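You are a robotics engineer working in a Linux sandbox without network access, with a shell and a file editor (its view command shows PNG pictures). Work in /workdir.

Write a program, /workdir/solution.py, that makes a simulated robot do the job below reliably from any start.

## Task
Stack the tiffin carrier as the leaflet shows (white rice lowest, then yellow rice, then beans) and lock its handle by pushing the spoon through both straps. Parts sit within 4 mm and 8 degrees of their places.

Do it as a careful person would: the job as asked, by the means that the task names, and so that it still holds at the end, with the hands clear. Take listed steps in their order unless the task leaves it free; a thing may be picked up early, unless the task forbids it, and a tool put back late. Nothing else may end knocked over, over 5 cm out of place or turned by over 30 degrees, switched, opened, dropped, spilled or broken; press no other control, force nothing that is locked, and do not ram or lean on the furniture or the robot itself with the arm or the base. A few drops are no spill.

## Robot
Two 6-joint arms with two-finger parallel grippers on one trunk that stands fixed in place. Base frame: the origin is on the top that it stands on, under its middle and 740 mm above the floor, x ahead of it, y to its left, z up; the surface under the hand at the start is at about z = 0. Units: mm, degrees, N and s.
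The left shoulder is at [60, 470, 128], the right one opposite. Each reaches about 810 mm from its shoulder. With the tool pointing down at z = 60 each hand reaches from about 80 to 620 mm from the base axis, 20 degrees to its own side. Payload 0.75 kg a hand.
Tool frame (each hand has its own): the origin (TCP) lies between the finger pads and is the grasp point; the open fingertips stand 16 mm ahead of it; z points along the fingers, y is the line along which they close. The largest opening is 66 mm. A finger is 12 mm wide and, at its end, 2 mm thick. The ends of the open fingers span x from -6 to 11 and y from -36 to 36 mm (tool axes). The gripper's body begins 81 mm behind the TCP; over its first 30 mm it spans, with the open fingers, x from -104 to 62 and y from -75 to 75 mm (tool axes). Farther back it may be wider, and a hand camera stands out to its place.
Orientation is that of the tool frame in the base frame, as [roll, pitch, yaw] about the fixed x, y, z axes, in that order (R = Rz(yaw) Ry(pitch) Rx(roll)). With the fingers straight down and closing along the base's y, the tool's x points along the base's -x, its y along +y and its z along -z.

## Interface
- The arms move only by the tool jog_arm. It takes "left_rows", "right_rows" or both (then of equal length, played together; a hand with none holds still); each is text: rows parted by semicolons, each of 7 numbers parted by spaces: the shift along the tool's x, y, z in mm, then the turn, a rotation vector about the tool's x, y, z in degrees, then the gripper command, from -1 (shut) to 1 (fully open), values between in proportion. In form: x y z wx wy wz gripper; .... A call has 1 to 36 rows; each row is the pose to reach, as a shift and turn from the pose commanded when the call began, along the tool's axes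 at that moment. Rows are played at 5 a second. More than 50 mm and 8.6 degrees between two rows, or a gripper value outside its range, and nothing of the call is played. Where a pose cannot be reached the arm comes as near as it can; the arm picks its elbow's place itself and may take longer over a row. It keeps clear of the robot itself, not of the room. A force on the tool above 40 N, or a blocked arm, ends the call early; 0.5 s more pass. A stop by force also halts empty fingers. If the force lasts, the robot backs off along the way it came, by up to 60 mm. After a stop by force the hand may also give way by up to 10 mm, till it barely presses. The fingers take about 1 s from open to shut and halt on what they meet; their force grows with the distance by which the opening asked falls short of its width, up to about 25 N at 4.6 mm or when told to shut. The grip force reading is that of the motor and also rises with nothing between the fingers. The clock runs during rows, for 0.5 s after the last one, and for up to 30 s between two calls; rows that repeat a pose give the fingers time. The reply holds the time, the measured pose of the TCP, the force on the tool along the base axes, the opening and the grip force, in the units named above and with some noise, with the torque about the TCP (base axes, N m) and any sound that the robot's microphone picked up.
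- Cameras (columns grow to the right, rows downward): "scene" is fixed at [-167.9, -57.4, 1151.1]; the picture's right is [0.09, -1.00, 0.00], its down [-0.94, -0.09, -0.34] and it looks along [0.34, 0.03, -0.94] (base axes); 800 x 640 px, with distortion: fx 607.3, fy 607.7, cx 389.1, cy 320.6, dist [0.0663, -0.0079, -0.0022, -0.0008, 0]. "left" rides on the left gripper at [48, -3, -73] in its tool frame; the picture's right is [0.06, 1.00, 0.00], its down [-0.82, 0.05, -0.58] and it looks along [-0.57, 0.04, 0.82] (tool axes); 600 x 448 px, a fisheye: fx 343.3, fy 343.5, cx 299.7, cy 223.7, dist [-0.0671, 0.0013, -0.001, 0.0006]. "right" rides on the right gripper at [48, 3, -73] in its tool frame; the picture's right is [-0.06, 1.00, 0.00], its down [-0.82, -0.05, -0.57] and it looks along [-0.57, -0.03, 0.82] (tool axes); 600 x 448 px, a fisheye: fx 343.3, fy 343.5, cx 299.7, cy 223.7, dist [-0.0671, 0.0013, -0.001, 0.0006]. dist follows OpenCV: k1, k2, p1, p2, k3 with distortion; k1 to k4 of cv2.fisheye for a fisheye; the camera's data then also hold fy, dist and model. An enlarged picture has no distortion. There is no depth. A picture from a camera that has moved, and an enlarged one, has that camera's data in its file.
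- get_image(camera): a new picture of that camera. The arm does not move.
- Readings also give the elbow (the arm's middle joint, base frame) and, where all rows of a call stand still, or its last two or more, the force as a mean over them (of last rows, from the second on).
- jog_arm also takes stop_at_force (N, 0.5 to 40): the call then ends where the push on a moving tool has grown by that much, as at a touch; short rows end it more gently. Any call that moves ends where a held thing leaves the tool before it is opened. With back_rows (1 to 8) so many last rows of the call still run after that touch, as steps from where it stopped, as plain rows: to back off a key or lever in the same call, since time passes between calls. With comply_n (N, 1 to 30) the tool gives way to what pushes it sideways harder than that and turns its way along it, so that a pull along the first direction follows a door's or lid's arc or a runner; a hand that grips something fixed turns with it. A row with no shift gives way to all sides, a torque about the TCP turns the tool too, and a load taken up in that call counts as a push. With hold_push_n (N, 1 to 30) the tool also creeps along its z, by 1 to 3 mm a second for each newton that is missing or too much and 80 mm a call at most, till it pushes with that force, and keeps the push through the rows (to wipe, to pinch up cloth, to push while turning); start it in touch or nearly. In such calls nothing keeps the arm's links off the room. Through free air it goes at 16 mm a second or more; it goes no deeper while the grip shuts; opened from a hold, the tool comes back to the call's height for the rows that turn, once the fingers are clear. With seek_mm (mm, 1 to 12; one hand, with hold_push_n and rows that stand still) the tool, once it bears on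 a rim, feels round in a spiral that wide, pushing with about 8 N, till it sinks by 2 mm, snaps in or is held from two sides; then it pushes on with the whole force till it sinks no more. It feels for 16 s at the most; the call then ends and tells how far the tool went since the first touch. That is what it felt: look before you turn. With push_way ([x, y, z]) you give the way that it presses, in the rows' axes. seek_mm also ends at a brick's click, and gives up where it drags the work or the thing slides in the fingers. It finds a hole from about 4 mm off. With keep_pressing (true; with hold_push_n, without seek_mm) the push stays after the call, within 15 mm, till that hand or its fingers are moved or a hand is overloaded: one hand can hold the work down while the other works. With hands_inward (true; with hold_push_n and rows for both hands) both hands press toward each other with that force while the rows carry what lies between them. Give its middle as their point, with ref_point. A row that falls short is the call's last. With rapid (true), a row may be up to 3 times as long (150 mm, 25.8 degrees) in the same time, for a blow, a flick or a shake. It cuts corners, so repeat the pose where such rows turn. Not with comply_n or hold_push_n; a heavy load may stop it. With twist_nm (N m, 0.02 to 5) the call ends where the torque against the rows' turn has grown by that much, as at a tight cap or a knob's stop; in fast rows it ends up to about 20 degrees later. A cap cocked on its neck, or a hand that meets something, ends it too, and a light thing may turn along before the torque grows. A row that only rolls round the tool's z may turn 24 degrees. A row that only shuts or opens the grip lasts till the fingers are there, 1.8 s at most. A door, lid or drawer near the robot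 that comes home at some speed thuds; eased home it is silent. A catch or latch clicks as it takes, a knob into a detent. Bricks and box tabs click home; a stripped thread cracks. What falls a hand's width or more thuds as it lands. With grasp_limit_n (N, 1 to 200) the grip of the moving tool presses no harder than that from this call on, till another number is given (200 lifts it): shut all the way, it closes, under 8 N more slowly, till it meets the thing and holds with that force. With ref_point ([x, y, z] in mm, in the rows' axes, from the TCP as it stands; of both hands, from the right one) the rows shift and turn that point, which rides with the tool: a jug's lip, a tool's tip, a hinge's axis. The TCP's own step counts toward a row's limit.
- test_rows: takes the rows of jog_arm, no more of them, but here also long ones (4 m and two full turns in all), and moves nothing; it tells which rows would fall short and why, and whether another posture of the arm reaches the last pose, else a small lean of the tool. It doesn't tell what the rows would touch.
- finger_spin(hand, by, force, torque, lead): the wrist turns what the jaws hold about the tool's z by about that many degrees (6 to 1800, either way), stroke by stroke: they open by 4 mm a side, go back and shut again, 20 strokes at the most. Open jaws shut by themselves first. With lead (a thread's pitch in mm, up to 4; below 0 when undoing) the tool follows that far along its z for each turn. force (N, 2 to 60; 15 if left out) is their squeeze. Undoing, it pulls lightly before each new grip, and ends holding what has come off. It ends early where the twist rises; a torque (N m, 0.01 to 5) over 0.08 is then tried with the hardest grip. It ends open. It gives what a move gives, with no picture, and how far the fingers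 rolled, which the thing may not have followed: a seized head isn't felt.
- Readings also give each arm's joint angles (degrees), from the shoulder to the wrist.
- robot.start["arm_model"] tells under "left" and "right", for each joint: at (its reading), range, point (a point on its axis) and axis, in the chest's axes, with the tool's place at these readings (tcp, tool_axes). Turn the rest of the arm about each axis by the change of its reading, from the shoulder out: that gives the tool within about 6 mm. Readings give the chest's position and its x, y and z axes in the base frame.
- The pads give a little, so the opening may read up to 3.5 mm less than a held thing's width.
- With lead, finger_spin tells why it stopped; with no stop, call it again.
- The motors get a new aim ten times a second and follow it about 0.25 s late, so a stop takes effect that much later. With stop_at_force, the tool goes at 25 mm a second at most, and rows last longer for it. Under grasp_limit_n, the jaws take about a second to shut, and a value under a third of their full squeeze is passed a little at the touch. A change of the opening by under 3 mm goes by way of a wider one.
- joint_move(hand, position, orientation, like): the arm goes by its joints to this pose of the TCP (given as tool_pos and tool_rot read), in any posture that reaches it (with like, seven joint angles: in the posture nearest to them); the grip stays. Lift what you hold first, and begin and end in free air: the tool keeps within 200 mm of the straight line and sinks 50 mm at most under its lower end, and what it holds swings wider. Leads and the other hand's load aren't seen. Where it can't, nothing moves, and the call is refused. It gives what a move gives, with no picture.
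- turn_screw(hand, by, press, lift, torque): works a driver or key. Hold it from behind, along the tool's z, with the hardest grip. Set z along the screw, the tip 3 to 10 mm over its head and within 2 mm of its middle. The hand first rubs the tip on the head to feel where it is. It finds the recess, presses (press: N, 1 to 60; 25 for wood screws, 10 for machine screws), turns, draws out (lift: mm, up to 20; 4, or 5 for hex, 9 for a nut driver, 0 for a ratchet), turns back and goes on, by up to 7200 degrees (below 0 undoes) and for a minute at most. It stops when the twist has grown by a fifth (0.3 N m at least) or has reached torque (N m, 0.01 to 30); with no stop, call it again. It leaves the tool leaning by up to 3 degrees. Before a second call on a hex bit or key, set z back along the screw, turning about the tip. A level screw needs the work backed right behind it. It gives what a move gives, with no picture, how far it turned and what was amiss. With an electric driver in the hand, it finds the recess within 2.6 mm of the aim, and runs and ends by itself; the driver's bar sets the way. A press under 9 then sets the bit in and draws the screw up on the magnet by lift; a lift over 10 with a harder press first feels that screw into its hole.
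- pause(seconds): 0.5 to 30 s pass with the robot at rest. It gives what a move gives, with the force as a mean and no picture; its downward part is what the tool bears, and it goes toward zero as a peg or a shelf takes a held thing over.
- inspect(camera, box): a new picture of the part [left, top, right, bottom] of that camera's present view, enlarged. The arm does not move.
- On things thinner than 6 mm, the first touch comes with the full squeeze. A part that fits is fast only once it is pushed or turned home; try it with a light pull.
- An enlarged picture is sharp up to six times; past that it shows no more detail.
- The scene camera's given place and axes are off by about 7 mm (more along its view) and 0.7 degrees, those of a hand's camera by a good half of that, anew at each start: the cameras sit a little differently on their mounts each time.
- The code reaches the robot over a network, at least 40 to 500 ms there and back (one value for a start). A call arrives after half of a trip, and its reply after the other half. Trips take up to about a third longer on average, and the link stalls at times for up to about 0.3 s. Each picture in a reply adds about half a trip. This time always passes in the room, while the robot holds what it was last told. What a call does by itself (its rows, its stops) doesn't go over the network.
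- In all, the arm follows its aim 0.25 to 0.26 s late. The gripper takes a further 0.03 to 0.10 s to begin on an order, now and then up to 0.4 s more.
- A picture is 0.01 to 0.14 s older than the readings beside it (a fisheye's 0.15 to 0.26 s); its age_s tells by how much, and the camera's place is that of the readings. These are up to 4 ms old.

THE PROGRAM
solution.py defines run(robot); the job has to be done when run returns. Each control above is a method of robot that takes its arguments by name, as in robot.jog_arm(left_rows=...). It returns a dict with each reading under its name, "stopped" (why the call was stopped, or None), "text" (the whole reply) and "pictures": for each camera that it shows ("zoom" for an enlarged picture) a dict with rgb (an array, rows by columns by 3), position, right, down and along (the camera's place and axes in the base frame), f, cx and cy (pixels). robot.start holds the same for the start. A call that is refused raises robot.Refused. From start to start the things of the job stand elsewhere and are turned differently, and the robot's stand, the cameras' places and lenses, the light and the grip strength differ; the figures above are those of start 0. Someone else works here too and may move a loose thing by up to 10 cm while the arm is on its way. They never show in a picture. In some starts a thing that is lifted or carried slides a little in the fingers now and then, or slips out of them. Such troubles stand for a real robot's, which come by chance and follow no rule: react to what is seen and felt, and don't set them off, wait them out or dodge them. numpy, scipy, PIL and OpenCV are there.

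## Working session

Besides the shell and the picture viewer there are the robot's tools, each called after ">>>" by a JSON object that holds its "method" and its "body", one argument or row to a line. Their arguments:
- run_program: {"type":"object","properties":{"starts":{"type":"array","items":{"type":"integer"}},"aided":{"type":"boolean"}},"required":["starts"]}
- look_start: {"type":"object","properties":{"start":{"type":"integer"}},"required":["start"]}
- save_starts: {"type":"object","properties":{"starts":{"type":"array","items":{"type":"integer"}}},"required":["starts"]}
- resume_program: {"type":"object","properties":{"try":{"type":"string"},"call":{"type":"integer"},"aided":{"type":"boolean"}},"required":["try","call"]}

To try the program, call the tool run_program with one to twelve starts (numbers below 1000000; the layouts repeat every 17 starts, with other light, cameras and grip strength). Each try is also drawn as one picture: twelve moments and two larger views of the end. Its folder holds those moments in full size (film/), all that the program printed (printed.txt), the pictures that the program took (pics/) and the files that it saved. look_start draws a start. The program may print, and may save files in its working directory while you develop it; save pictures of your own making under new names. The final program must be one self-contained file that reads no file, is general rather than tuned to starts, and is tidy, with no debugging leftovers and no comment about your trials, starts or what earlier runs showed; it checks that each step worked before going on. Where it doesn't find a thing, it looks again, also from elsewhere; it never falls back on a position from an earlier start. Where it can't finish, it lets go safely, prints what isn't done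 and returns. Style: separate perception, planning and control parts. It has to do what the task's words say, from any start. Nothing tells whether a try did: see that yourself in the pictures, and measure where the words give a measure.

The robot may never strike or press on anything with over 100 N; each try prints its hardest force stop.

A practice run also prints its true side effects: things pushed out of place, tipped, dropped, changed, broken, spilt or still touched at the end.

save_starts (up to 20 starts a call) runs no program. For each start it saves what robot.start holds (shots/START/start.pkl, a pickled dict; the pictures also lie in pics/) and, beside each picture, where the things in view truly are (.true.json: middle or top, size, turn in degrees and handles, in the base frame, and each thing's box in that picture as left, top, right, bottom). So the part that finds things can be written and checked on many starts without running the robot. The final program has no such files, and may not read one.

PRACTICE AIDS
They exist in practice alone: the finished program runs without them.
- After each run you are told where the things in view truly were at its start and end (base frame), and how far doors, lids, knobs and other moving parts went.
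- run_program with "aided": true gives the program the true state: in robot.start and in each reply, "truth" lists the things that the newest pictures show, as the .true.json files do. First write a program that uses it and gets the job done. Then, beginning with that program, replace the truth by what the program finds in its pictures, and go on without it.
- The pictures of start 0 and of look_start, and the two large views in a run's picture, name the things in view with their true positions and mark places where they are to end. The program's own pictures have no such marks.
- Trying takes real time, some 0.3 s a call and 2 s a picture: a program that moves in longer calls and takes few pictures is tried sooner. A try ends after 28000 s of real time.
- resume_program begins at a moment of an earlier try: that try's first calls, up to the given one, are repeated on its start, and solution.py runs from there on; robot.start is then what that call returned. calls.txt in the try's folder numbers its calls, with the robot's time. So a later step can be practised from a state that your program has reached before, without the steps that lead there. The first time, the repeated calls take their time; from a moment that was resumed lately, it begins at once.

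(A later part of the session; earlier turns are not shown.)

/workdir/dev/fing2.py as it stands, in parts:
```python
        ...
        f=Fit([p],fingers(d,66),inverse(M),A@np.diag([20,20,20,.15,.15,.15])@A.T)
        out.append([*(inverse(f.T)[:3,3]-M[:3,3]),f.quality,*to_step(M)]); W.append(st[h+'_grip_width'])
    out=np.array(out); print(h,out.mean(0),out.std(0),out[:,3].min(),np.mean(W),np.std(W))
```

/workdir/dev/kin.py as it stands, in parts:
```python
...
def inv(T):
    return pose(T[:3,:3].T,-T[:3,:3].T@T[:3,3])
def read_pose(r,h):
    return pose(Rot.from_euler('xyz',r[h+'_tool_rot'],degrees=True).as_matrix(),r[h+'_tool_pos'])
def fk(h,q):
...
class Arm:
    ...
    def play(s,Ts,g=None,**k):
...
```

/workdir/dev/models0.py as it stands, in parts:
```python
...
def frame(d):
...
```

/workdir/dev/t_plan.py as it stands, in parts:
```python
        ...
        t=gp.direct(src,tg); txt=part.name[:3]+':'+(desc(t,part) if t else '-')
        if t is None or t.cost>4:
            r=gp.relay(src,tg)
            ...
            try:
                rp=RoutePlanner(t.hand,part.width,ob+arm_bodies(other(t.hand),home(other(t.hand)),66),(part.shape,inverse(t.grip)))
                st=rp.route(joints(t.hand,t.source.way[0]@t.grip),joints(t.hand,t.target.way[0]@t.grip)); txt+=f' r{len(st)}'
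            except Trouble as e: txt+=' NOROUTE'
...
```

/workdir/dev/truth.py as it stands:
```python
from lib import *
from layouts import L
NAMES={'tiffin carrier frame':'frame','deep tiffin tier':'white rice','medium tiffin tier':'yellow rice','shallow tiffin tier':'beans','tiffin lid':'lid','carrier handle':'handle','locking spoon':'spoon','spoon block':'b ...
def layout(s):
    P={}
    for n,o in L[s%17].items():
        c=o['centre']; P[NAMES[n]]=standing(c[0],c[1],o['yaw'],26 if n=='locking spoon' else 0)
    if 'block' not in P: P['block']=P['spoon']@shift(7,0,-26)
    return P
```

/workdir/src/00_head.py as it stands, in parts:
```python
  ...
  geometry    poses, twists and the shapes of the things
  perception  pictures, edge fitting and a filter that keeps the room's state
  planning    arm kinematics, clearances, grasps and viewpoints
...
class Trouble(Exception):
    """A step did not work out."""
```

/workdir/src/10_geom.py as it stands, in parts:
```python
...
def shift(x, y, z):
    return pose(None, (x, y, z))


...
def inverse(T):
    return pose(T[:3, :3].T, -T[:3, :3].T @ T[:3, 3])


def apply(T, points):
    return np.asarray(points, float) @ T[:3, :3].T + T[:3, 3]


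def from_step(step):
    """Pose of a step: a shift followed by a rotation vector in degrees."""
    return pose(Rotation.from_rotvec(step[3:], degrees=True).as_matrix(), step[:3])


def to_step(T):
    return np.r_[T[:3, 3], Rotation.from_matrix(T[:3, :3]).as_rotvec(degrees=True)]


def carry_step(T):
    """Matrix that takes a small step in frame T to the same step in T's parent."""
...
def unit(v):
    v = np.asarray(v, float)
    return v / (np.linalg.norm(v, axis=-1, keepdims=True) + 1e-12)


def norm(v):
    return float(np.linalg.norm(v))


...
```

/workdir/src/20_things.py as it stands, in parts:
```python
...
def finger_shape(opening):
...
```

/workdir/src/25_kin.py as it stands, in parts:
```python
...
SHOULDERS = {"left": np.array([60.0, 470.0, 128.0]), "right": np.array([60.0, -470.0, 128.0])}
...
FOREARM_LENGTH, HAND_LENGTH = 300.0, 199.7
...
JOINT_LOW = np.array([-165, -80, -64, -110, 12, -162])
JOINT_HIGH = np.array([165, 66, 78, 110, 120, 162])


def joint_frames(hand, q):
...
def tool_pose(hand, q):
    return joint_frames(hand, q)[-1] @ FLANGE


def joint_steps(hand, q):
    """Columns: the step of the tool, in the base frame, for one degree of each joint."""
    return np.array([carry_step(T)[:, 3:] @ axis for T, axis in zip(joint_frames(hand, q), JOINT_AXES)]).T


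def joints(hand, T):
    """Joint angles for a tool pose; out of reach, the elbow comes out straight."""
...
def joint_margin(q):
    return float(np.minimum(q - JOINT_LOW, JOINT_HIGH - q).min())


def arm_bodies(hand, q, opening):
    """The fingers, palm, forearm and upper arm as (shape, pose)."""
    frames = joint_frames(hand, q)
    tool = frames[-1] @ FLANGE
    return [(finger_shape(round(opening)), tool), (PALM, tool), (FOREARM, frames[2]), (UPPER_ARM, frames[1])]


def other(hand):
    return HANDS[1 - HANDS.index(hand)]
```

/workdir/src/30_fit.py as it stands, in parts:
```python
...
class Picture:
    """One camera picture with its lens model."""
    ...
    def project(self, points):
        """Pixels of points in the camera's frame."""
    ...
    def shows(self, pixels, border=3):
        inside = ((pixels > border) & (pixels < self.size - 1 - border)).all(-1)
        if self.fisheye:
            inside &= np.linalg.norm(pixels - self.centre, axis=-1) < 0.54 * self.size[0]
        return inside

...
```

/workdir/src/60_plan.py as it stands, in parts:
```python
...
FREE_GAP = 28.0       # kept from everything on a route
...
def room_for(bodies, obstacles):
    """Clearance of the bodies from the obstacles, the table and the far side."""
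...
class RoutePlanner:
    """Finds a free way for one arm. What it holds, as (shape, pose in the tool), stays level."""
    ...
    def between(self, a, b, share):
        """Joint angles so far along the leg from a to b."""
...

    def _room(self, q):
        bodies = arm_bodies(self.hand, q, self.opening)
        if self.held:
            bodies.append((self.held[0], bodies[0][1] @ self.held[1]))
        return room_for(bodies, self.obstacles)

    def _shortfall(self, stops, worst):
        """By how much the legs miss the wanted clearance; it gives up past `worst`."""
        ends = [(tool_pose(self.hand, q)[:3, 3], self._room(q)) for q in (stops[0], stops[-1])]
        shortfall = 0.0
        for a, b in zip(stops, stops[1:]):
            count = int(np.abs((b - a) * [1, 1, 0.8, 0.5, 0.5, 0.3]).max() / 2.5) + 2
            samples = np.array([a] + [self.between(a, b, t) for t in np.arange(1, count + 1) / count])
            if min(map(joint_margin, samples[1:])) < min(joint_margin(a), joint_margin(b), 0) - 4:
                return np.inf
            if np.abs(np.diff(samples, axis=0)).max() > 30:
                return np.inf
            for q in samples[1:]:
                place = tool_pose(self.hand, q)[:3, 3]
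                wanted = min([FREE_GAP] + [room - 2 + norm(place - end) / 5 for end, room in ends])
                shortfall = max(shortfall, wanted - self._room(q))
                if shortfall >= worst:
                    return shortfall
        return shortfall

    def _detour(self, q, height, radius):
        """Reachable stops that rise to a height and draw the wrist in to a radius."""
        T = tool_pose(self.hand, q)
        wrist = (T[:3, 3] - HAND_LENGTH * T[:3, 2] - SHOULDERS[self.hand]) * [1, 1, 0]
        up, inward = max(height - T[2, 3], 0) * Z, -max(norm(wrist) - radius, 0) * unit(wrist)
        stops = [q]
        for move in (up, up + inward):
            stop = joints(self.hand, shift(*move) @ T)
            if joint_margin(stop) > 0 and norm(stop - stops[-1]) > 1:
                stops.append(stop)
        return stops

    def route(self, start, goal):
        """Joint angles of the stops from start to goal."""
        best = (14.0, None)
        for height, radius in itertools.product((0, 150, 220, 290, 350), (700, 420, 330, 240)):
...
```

```bash
cd /workdir; python3 - <<'E'
s=open('src/60_plan.py').read()
old=s[s.index("    def _room(self, q):"):]
new='''    def _room(self, q):
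        bodies = arm_bodies(self.hand, q, self.opening)
        if self.held:
            bodies.append((self.held[0], bodies[0][1] @ self.held[1]))
        return room_for(bodies, self.obstacles)

    def _free(self, a, b, ends, gap):
        """Whether a leg keeps the gap, or less of it only near the route's ends."""
        count = int(np.abs((b - a) * JOINT_LEVERS).max() / 22) + 2
        samples = np.array([self.between(a, b, t) for t in np.linspace(0, 1, count + 1)])
        if min(map(joint_margin, samples)) < min(joint_margin(a), joint_margin(b), 0) - 4:
            return False
        if np.abs(np.diff(samples, axis=0)).max() > 30:
            return False
        for q in samples[np.argsort(np.abs(np.arange(count + 1) - count / 2))]:
            place = tool_pose(self.hand, q)[:3, 3]
            if self._room(q) < min([gap] + [room - 3 + norm(place - end) / 6 for end, room in ends]):
                return False
        return True

    def _exits(self, q):
        """Ways out of a pose: up as far as the arm gets, then in toward the shoulder and aside."""
        T = tool_pose(self.hand, q)
        wrist = (T[:3, 3] - HAND_LENGTH * T[:3, 2] - SHOULDERS[self.hand]) * [1, 1, 0]
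        exits = {}
        for height, radius, swing in itertools.product((0, 150, 220, 290, 350), (700, 430, 330, 240), (0, -15, 15)):
            rise = max(height - T[2, 3], 0)
            lifts = [joints(self.hand, shift(0, 0, up) @ T) for up in np.arange(rise, 15, -20)]
            last = joints(self.hand, shift(*(rise * Z - max(norm(wrist) - radius, 0) * unit(wrist))) @ T)
            last[0] += swing
            stops = [q] + [lift for lift in lifts if joint_margin(lift) > 0][:1]
            if norm(last - stops[-1]) > 1:
                stops.append(last)
            if len(stops) == 1 or joint_margin(last) > 0:
                exits[np.round(stops).tobytes()] = stops
        return list(exits.values())

    def route(self, start, goal):
        """Joint angles of the stops on a short free way from start to goal."""
        ends = [(tool_pose(self.hand, q)[:3, 3], self._room(q)) for q in (start, goal)]
        ways = [(out, back[::-1]) for out, back in itertools.product(self._exits(start), self._exits(goal))]
        ways.sort(key=lambda w: (np.linalg.norm(np.diff(w[0] + w[1], axis=0) * JOINT_LEVERS, axis=1) + 40).sum())
        for gap in (FREE_GAP, FREE_GAP / 2):
            known = {}
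            for out, back in ways:
                legs = [*zip(out, out[1:]), *zip(back, back[1:]), (out[-1], back[0])]
                keys = [np.round(leg).tobytes() for leg in legs]
                if len(known) > 400 or not all(known.get(key, True) for key in keys):
                    continue
                for key, leg in zip(keys, legs):
                    if key not in known:
                        known[key] = self._free(*leg, ends, gap)
                    if not known[key]:
                        break
                else:
                    return out + back
        raise Trouble(f"the {self.hand} arm finds no free way")


'''
s=s.replace(old,new)
open('src/60_plan.py','w').write(s)
s=open('src/25_kin.py').read()
s=s.replace("JOINT_HIGH = np.array([165, 66, 78, 110, 120, 162])\n","JOINT_HIGH = np.array([165, 66, 78, 110, 120, 162])\nJOINT_LEVERS = np.array([8.0, 8.0, 6.0, 4.0, 4.0, 2.2])   # about the most that one degree moves anything\n")
open('src/25_kin.py','w').write(s)
E
cd dev; sed -i "s/if t is None or t.cost>4:/if t is None or t.cost>5:/; s/txt+=f' r{len(st)}'/txt+=f' r{len(st)}({time.time()-t1:.0f}s)'/; s/^                rp=Route/                t1=time.time(); rp=Route/" t_plan.py; (timeout 550 python3 t_plan.py 0 1 2 3 4 5 6 7 8 > /tmp/a.txt 2>&1 &  timeout 550 python3 t_plan.py 9 10 11 12 13 14 15 16 > /tmp/b.txt 2>&1; wait); cat /tmp/a.txt /tmp/b.txt
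```

```text
0 11s whi:r c0.3 tilt0 m36/21 r4(0s) | yel:r c4.0 tilt32 m14/45 r3(0s) | bea:r c0.0 tilt0 m31/24 r4(0s) | lid:r c1.9 tilt0 m30/22 r3(1s) | han:l c0.9 tilt24 m33/21 r3(1s) | spo:r c1.3 tilt0 m11/35 r3(0s)
1 22s whi:l c1.4 tilt0 m24/6 r3(0s) | yel:l c0.9 tilt0 m37/9 r3(0s) | bea:l c0.2 tilt8 m29/22 r3(0s) | lid:r c6.9 tilt40 m27/13 RELAY r c2.7 tilt0 m42/30[270.   0.] then l c2.7 tilt8 m24/13 r4(1s) | han:l c0.5 tilt11 m30/14 r3(0s) | spo:- RELAY r c0.4 tilt0 m23/34[320. -50.] then l c0.5 tilt8 m30/39 r3(0s)
2 12s whi:l c1.1 tilt0 m14/16 r4(0s) | yel:l c0.2 tilt0 m28/18 r3(0s) | bea:l c0.0 tilt0 m38/20 r3(0s) | lid:l c3.6 tilt16 m16/24 r4(0s) | han:l c0.1 tilt8 m25/24 r3(0s) | spo:- RELAY r c0.4 tilt0 m20/28[270.   0.] then l c0.5 tilt8 m38/43 r5(1s)
3 15s whi:r c4.6 tilt32 m17/14 r5(8s) | yel:l c3.6 tilt24 m40/11 r3(0s) | bea:l c1.9 tilt24 m32/17 r3(0s) | lid:r c4.3 tilt24 m30/16 r3(0s) | han:l c2.8 tilt33 m13/20 r4(0s) | spo:r c0.6 tilt0 m18/36 r3(0s)
4 15s whi:l c3.6 tilt0 m18/4 r3(0s) | yel:l c0.8 tilt0 m46/10 r3(0s) | bea:l c0.2 tilt8 m33/23 r3(0s) | lid:r c4.5 tilt24 m30/17 r4(1s) | han:l c0.4 tilt11 m27/17 r4(3s) | spo:- RELAY r c0.4 tilt0 m26/37[220.  50.] then l c0.5 tilt8 m23/41 r3(0s)
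5 11s whi:r c4.3 tilt32 m42/20 r5(2s) | yel:l c0.2 tilt0 m46/18 r4(1s) | bea:l c0.0 tilt0 m35/20 r3(0s) | lid:r c4.2 tilt24 m28/24 r3(0s) | han:l c0.1 tilt8 m41/28 r3(0s) | spo:r c0.5 tilt8 m19/34 r2(0s)
6 36s whi:- RELAY r c0.5 tilt0 m46/30[120. 100.] then l c0.5 tilt0 m45/15 r4(1s) | yel:l c0.3 tilt0 m37/16 r3(0s) | bea:l c0.1 tilt0 m31/19 r4(0s) | lid:- RELAY r c2.0 tilt0 m34/25[320.   0.] then l c2.0 tilt0 m23/18 r4(0s) | han:l c1.2 tilt22 m19/19 r3(1s) | spo:- RELAY r c0.5 tilt8 m20/24[320.   0.] then l c0.5 tilt8 m38/43 r3(1s)
7 8s whi:l c3.4 tilt0 m40/1 r3(0s) | yel:l c1.5 tilt0 m35/6 r3(0s) | bea:l c0.2 tilt8 m22/19 r3(0s) | lid:r c4.9 tilt24 m33/10 r3(1s) | han:l c0.6 tilt16 m31/16 r3(0s) | spo:r c0.5 tilt8 m22/43 r2(0s)
8 24s whi:l c3.9 tilt8 m19/26 r4(2s) | yel:l c0.2 tilt0 m42/23 r4(0s) | bea:l c0.0 tilt0 m34/25 r4(0s) | lid:- RELAY r c1.9 tilt0 m29/26[320.   0.] then l c1.9 tilt0 m23/27 r6(1s) | han:l c0.0 tilt0 m33/22 r5(1s) | spo:r c1.0 tilt16 m19/45 r3(0s)
9 26s whi:r c0.8 tilt0 m48/12 r4(0s) | yel:- RELAY l c0.4 tilt0 m25/32[270. -50.] then r c0.4 tilt0 m32/14 r4(1s) | bea:l c6.8 tilt40 m48/7 RELAY l c0.1 tilt0 m43/35[220. -50.] then r c0.2 tilt0 m32/16 r4(1s) | lid:r c2.6 tilt8 m32/19 r3(0s) | han:r c0.6 tilt18 m19/25 r4(0s) | spo:r c0.5 tilt8 m28/28 r4(2s)
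10 11s whi:l c2.2 tilt0 m22/18 r4(2s) | yel:l c0.2 tilt0 m28/19 r3(0s) | bea:l c2.6 tilt24 m15/50 r3(0s) | lid:r c3.6 tilt16 m41/16 r3(0s) | han:l c0.1 tilt0 m45/18 r3(1s) | spo:r c0.5 tilt8 m29/44 r2(0s)
11 38s whi:l c0.5 tilt0 m23/23 r4(1s) | yel:l c0.2 tilt0 m45/25 r4(1s) | bea:l c0.0 tilt0 m32/26 r3(1s) | lid:l c7.2 tilt40 m9/54 RELAY r c1.9 tilt0 m46/24[220.  50.] then l c1.9 tilt0 m40/27 r4(1s) | han:l c0.0 tilt0 m47/22 r3(0s) | spo:l c5.3 tilt16 m9/38 RELAY r c0.4 tilt0 m33/28[320.  50.] then l c0.5 tilt8 m30/37 r4(1s)
12 9s whi:l c0.6 tilt0 m31/15 r4(0s) | yel:l c0.3 tilt0 m49/17 r4(1s) | bea:l c0.0 tilt0 m46/19 r3(1s) | lid:r c1.9 tilt0 m26/19 r4(0s) | han:l c0.2 tilt8 m34/20 r5(1s) | spo:r c1.5 tilt8 m39/9 r3(0s)
13 48s whi:l c5.9 tilt40 m18/7 RELAY r c4.0 tilt0 m49/38[370. -50.] then l c5.8 tilt40 m29/7 NOROUTE | yel:l c11.4 tilt40 m1/6 RELAY l c3.8 tilt0 m34/36[520. 350.] then l c5.6 tilt40 m27/10 r4(0s) | bea:l c4.3 tilt40 m12/18 r3(0s) | lid:- RELAY r c5.2 tilt0 m40/25[320.   0.] then l c6.5 tilt40 m31/18 r4(1s) | han:l c3.9 tilt33 m8/9 r3(0s) | spo:- RELAY r c0.5 tilt8 m21/37[ 370. -100.] then l c0.6 tilt16 m26/42 r5(1s)
14 15s whi:l c0.6 tilt0 m22/21 r3(0s) | yel:l c0.2 tilt0 m26/22 r3(0s) | bea:l c0.0 tilt0 m31/24 r3(0s) | lid:r c4.4 tilt24 m28/20 r3(0s) | han:l c0.1 tilt0 m31/17 r4(1s) | spo:- RELAY r c3.9 tilt8 m19/49[ 220. -100.] then l c4.0 tilt16 m16/20 r5(1s)
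15 32s whi:l c0.3 tilt0 m24/22 r3(0s) | yel:l c1.1 tilt0 m25/26 r5(1s) | bea:l c0.0 tilt0 m23/27 r3(1s) | lid:r c6.5 tilt40 m23/28 RELAY r c1.9 tilt0 m29/24[220.  50.] then l c1.9 tilt0 m40/30 r4(1s) | han:l c0.0 tilt0 m41/25 r4(0s) | spo:- RELAY r c0.5 tilt8 m20/28[220.   0.] then l c0.5 tilt8 m32/38 r3(0s)
16 27s whi:r c5.7 tilt40 m44/10 RELAY r c3.0 tilt0 m46/32[ 120. -200.] then l c4.8 tilt40 m20/27 r4(1s) | yel:l c3.5 tilt24 m43/12 r3(0s) | bea:l c2.0 tilt16 m15/8 r5(9s) | lid:r c4.1 tilt24 m25/23 r3(0s) | han:l c1.7 tilt29 m28/16 r3(0s) | spo:r c0.5 tilt8 m32/47 r2(0s)
```

```bash
cd /workdir; cat > src/40_room.py <<'E'
# ----------------------------------------------------------------------------
# Perception: the state of the room
# ----------------------------------------------------------------------------

def variance(*sigmas):
    return np.diag(np.square(np.ravel(sigmas)))


def read_pose(reply, hand):
    rotation = Rotation.from_euler("xyz", reply[hand + "_tool_rot"], degrees=True)
    return pose(rotation.as_matrix(), reply[hand + "_tool_pos"])


class Room:
    """Kalman filter over the poses of the things and the errors of the arms.

    Each arm's true joints differ from their readings by a fixed offset and a
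    play that changes with posture, and its camera sits off its given mount.
    A thing's pose is kept in the base frame, or in the tool that holds it.
    """

    OFFSET = variance(1.2, 1.2, 1.2, 2.0, 2.0, 4.0)
    PLAY = variance(0.4, 0.4, 0.4, 0.6, 0.6, 0.8)
    MOUNT = variance(4.0, 4.0, 4.0, 0.5, 0.5, 0.5)
    FIT_FLOOR = variance(0.25, 0.25, 0.25, 0.2, 0.2, 0.2)

    def __init__(self, start):
        keys = [(hand, kind) for hand in HANDS for kind in ("offset", "play", "mount")] + list(SHAPES)
        self.slot = {key: slice(6 * i, 6 * i + 6) for i, key in enumerate(keys)}
        self.cov = np.zeros((6 * len(keys),) * 2)
        self.poses, self.holder = {}, {}
        self.q, self.offset, self.play, self.mount, self.given_mount, self.opening = {}, {}, {}, {}, {}, {}
        for hand in HANDS:
            tool = read_pose(start, hand)
            self.q[hand], self.offset[hand], self.play[hand] = joints(hand, tool), np.zeros(6), np.zeros(6)
            self.mount[hand] = self.given_mount[hand] = inverse(tool) @ Picture(start["pictures"][hand]).given_pose
            self.opening[hand] = start[hand + "_grip_width"]
            for kind, spread in (("offset", self.OFFSET), ("play", self.PLAY), ("mount", self.MOUNT)):
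                self.loosen((hand, kind), spread)

    def loosen(self, key, spread):
        self.cov[self.slot[key], self.slot[key]] += spread

    def read(self, hand, tool):
        """Take a new reading of a tool's pose."""
        q = joints(hand, tool)
        moved, self.q[hand] = np.abs(q - self.q[hand]), q
        keep, slot = np.exp(-norm(moved) / 80), self.slot[hand, "play"]
        self.play[hand] = self.play[hand] * keep
        self.cov[slot] *= keep
        self.cov[:, slot] *= keep
        self.loosen((hand, "play"), self.PLAY * (1 - keep ** 2) + variance(np.minimum(moved, 0.3) / 2))

    def read_reply(self, reply):
        for hand in HANDS:
            self.read(hand, read_pose(reply, hand))
            self.opening[hand] = max(reply[hand + "_grip_width"], 0)

    def joints(self, hand):
        return self.q[hand] + self.offset[hand] + self.play[hand]

    def tool(self, hand):
        return tool_pose(hand, self.joints(hand))

    def camera(self, hand):
        return self.tool(hand) @ self.mount[hand]

    def pose(self, name):
        if name in HANDS:
            return self.tool(name)
        return self.tool(self.holder[name]) @ self.poses[name] if name in self.holder else self.poses[name]

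    def body(self, name):
        """Shape and pose of a thing, or of the fingers of a hand."""
        return (finger_shape(round(self.opening[name])) if name in HANDS else SHAPES[name]), self.pose(name)

    def things(self, but=()):
        return [self.body(name) for name in self.poses if name not in but] + [(STAND, np.eye(4))]

    def arm(self, hand):
        return arm_bodies(hand, self.joints(hand), self.opening[hand])

    def _rates(self, name):
        """How the state's errors move a thing or a hand, as a step in the base frame."""
        rates = np.zeros((6, len(self.cov)))
        hand = name if name in HANDS else self.holder.get(name)
        if hand:
            rates[:, self.slot[hand, "offset"]] = rates[:, self.slot[hand, "play"]] = joint_steps(hand, self.joints(hand))
        if name not in HANDS:
            rates[:, self.slot[name]] = carry_step(self.pose(name))
        return rates

    def _seen_rates(self, hand, name):
        rates = self._rates(name) - self._rates(hand)
        rates[:, self.slot[hand, "mount"]] -= carry_step(self.camera(hand))
        return carry_step(inverse(self.pose(name))) @ rates

    def spread(self, hand, name):
        """Covariance of a thing's pose as a hand's camera should see it."""
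        H = self._seen_rates(hand, name)
        return H @ self.cov @ H.T

    def update(self, hand, name, fit):
        """Take in where a hand's camera has seen a thing."""
        soften = np.linalg.inv(np.eye(6) + fit.information @ self.FIT_FLOOR)
        information, pull = soften @ fit.information, soften @ fit.pull
        applied = np.zeros(len(self.cov))
        for _ in range(3):
            H = self._seen_rates(hand, name)
            gain = self.cov @ H.T @ np.linalg.inv(np.eye(6) + information @ H @ self.cov @ H.T)
            miss = to_step(inverse(self.pose(name)) @ self.camera(hand) @ fit.T) + H @ applied
            total = gain @ (information @ miss + pull)
            self._correct(total - applied)
            applied = total
        self.cov -= gain @ information @ H @ self.cov
        self.cov = (self.cov + self.cov.T) / 2

    def _correct(self, change):
        for hand in HANDS:
            self.offset[hand] = self.offset[hand] + change[self.slot[hand, "offset"]]
            self.play[hand] = self.play[hand] + change[self.slot[hand, "play"]]
            self.mount[hand] = self.mount[hand] @ from_step(change[self.slot[hand, "mount"]])
        for name in self.poses:
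            self.poses[name] = self.poses[name] @ from_step(change[self.slot[name]])

    def put(self, name, T, spread):
        """Start afresh with a thing that stands at T."""
        self.forget(name)
        self.poses[name] = T
        self.loosen(name, spread)

    def forget(self, name):
        self.poses.pop(name, None)
        self.holder.pop(name, None)
        self.cov[self.slot[name]] = 0
        self.cov[:, self.slot[name]] = 0

    def hand_over(self, name, hand):
        """From now on a thing goes with a hand, or with none."""
        T = self.pose(name)
        F = np.eye(len(self.cov))
        F[self.slot[name]] = carry_step(inverse(T)) @ (self._rates(name) - (self._rates(hand) if hand else 0))
        self.cov = F @ self.cov @ F.T
        self.holder.pop(name, None)
        self.poses[name] = inverse(self.tool(hand)) @ T if hand else T
        if hand:
            self.holder[name] = hand


class Eyes:
    """Takes pictures with the hand cameras and keeps the room up to date with them."""

    GOOD_FIT = 0.42

    def __init__(self, robot, room):
        self.robot, self.room = robot, room
        self.lens = {hand: Picture(robot.start["pictures"][hand]) for hand in HANDS}

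    def _taken(self, hand, data):
        picture = Picture(data)
        self.room.read(hand, picture.given_pose @ inverse(self.room.given_mount[hand]))
        return picture

    def wide(self, hand):
        return self._taken(hand, self.robot.get_image(camera=hand)["pictures"][hand])

    def zoom(self, hand, points, margin):
        """An enlarged picture round the points, or None if they are out of view."""
        lens = self.lens[hand]
        seen = apply(inverse(self.room.camera(hand)), points)
        pixels = lens.project(seen)
        inside = lens.shows(pixels, -40)
        if inside.mean() < 0.2:
            return None
        pad = margin * lens.focal[0] / np.linalg.norm(seen[inside], axis=1).mean()
        low, high = pixels[inside].min(0) - pad, pixels[inside].max(0) + pad
        middle, half = (low + high) / 2, np.maximum((high - low) / 2, 45)
        low, high = np.clip(middle - half, 0, lens.size - 41), np.clip(middle + half, 40, lens.size - 1)
        box = [int(v) for v in (*low, *high)]
        return self._taken(hand, self.robot.inspect(camera=hand, box=box)["pictures"]["zoom"])

    def _blockers(self, hand, name):
        """What may hide a thing from a hand's camera, in that camera's frame."""
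        room = self.room
        bodies = [(*body, 0.6) for body in room.things(but=(name, "leaflet", "block"))]
        bodies += [(*body, 3.0) for body in room.arm(other(hand))]
        if name != hand:
            bodies.append((*room.body(hand), 1.5))
        back = inverse(room.camera(hand))
        shape, T = room.body(name)
        middle, radius = apply(back @ T, (shape.low + shape.high) / 2), norm(shape.high - shape.low) / 2
        near = []
        for shape, T, margin in bodies:
            centre = apply(back @ T, (shape.low + shape.high) / 2)
            nearest = middle * np.clip(centre @ middle / (middle @ middle), 0, 1)
            if norm(centre - nearest) < radius + norm(shape.high - shape.low) / 2:
                near.append((shape, back @ T, margin))
        return near

    def fit(self, hand, name, picture, extra=0):
        """Fit a thing near where it is believed to be; `extra` widens the search."""
        shape, T = self.room.body(name)
        spread = self.room.spread(hand, name) + extra + variance([0.4] * 3 + [0.3] * 3)
        return Fit([picture], shape, inverse(self.room.camera(hand)) @ T, spread, self._blockers(hand, name))

    def measure(self, hand, name, picture, jolt=None):
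        """Update a thing from a picture. Failing that, allow for a jolt of that covariance."""
        fit = self.fit(hand, name, picture)
        if jolt is not None and fit.quality < self.GOOD_FIT + 0.15:
            wider = self.fit(hand, name, picture, jolt)
            if wider.quality > max(fit.quality + 0.08, self.GOOD_FIT):
                self.room.loosen(name, jolt)
                fit = wider
        if fit.quality < self.GOOD_FIT or fit.count < 40:
            return False
        self.room.update(hand, name, fit)
        return True

    def look(self, hand, names, focus=None, margin=12.0, jolts=None):
        """Zoom in on the focus points, or on the first thing, and return the things that were seen."""
        if focus is None:
            shape, T = self.room.body(names[0])
            focus = apply(T, shape.skin)
        picture = self.zoom(hand, focus, margin)
        if picture is None:
            return []
        return [name for name in names if self.measure(hand, name, picture, (jolts or {}).get(name))]

    def calibrate(self, hand):
        """Find where the camera sits from its view of the open fingertips."""
        picture = self._taken(hand, self.robot.inspect(camera=hand, box=[150, 70, 450, 370])["pictures"]["zoom"])
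        return self.measure(hand, hand, picture)


E
cat > src/70_arm.py <<'E'
# ----------------------------------------------------------------------------
# Control: moving an arm
# ----------------------------------------------------------------------------

class Arm:
    """Moves one arm to true poses, allowing for its sag, friction and reading errors."""

    SLACK = np.array([0.23, 0.5, 0.28, 0.14, 0.12, 0.22])    # how far a joint trails its command
    JITTER = np.array([0.1, 0.2, 0.15, 0.1, 0.1, 0.15])      # how unsure a small move of a joint is

    def __init__(self, robot, room, hand):
        self.robot, self.room, self.hand = robot, room, hand
        self.jaws = 1.0
        self.sag, self.bare_sag, self.slack = np.zeros(6), np.zeros(6), np.zeros(6)
        self._resume(robot.start)

    def _resume(self, reply):
        """Make the commanded pose known again by commanding the present one."""
        hand = self.hand
        self.command = read_pose(reply, hand)
        self.room.read_reply(self.robot.joint_move(
            hand=hand, position=reply[hand + "_tool_pos"], orientation=reply[hand + "_tool_rot"],
            like=reply[hand + "_joint angles"]))

    @property
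    def load(self):
        return next((name for name, hand in self.room.holder.items() if hand == self.hand), None)

    def _play(self, commands, **options):
        steps = (to_step(inverse(self.command) @ T) for T in commands)
        rows = ";".join(" ".join(f"{v:.3f}" for v in (*step, self.jaws)) for step in steps)
        reply = self.robot.jog_arm(**{self.hand + "_rows": rows}, **options)
        self.command = commands[-1]
        self.room.read_reply(reply)
        if reply["stopped"]:
            self._resume(reply)
            raise Trouble(f"the {self.hand} arm was stopped: {reply['stopped']}")

    def follow(self, path, touching=False, **options):
        """Go through true joint angles, one set a row."""
        room, hand = self.room, self.hand
        last, commands = room.joints(hand), []
        error = last - room.q[hand]
        for q in path:
            self.slack = np.clip(self.slack + 10 * (q - last), -self.SLACK, self.SLACK)
            commands.append(tool_pose(hand, q - error + self.sag + self.slack))
            last = q
        self._play(commands + commands[-1:], **options)
        if not touching:
            self.sag = joints(hand, self.command) - room.q[hand] - self.slack
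            if not self.load:
                self.bare_sag = self.sag

    def slide(self, goal, pace=8.0, touching=False, **options):
        """Go straight to a tool pose, by `pace` mm a row."""
        start = self.room.tool(self.hand)
        step = to_step(inverse(start) @ goal)
        count = min(int(max(norm(step[:3]), 4 * norm(step[3:])) / pace) + 1, 34)
        path = [joints(self.hand, start @ from_step(step * t)) for t in np.arange(1, count + 1) / count]
        if min(map(joint_margin, path)) < -9:
            raise Trouble(f"the {self.hand} arm does not reach")
        self.follow(path, touching, **options)

    def nudge(self, point, step, tolerance, touching=False):
        """Shift a frame that rides with the tool by a small step, with the joints that do it most surely."""
        q = self.room.joints(self.hand)
        rates = carry_step(inverse(point)) @ joint_steps(self.hand, q) / tolerance[:, None]
        wanted, unsure = step / tolerance, np.square(rates * self.JITTER).sum(0)
        options = []
        for used in itertools.product((0, 1), repeat=6):
            change = np.linalg.solve((rates * used).T @ (rates * used) + 0.02 * np.eye(6), (rates * used).T @ wanted)
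            options.append((norm(rates @ change - wanted) ** 2 + unsure @ used, change))
        change = min(options[1:], key=lambda option: option[0])[1]
        count = int(np.abs(change * JOINT_LEVERS).max() / 8) + 2
        self.follow([q + change * t for t in np.arange(1, count + 1) / count], touching)

    def travel(self, goal, obstacles):
        """Go to a tool pose by a free route."""
        room, hand = self.room, self.hand
        held = (SHAPES[self.load], room.poses[self.load]) if self.load else None
        planner = RoutePlanner(hand, room.opening[hand], obstacles, held)
        pace = 26 if held else 38
        for stop in planner.route(room.joints(hand), joints(hand, goal))[1:]:
            start = room.joints(hand)
            shares = np.linspace(0, 1, 41)
            tools = [tool_pose(hand, planner.between(start, stop, share)) for share in shares]
            steps = np.array([to_step(inverse(a) @ b) for a, b in zip(tools, tools[1:])])
            effort = np.r_[0, np.cumsum(np.maximum(np.linalg.norm(steps[:, :3], axis=1),
                                                   5.5 * np.linalg.norm(steps[:, 3:], axis=1)))]
            pieces = int(effort[-1] / (17 * pace)) + 1
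            count = int(1.57 * effort[-1] / pieces / pace) + 2
            eased = (1 - np.cos(np.pi * np.arange(1, count + 1) / count)) / 2
            for piece in range(pieces):
                along = np.interp((piece + eased) / pieces * effort[-1], effort, shares)
                self.follow([planner.between(start, stop, share) for share in along])

    def set_jaws(self, opening):
        """Open to a width, or shut for a width of 0, and return the width reached."""
        self.jaws = opening / 33 - 1
        self._play([self.command] * 4)
        return self.room.opening[self.hand]


E
```

```text
(no output)
```

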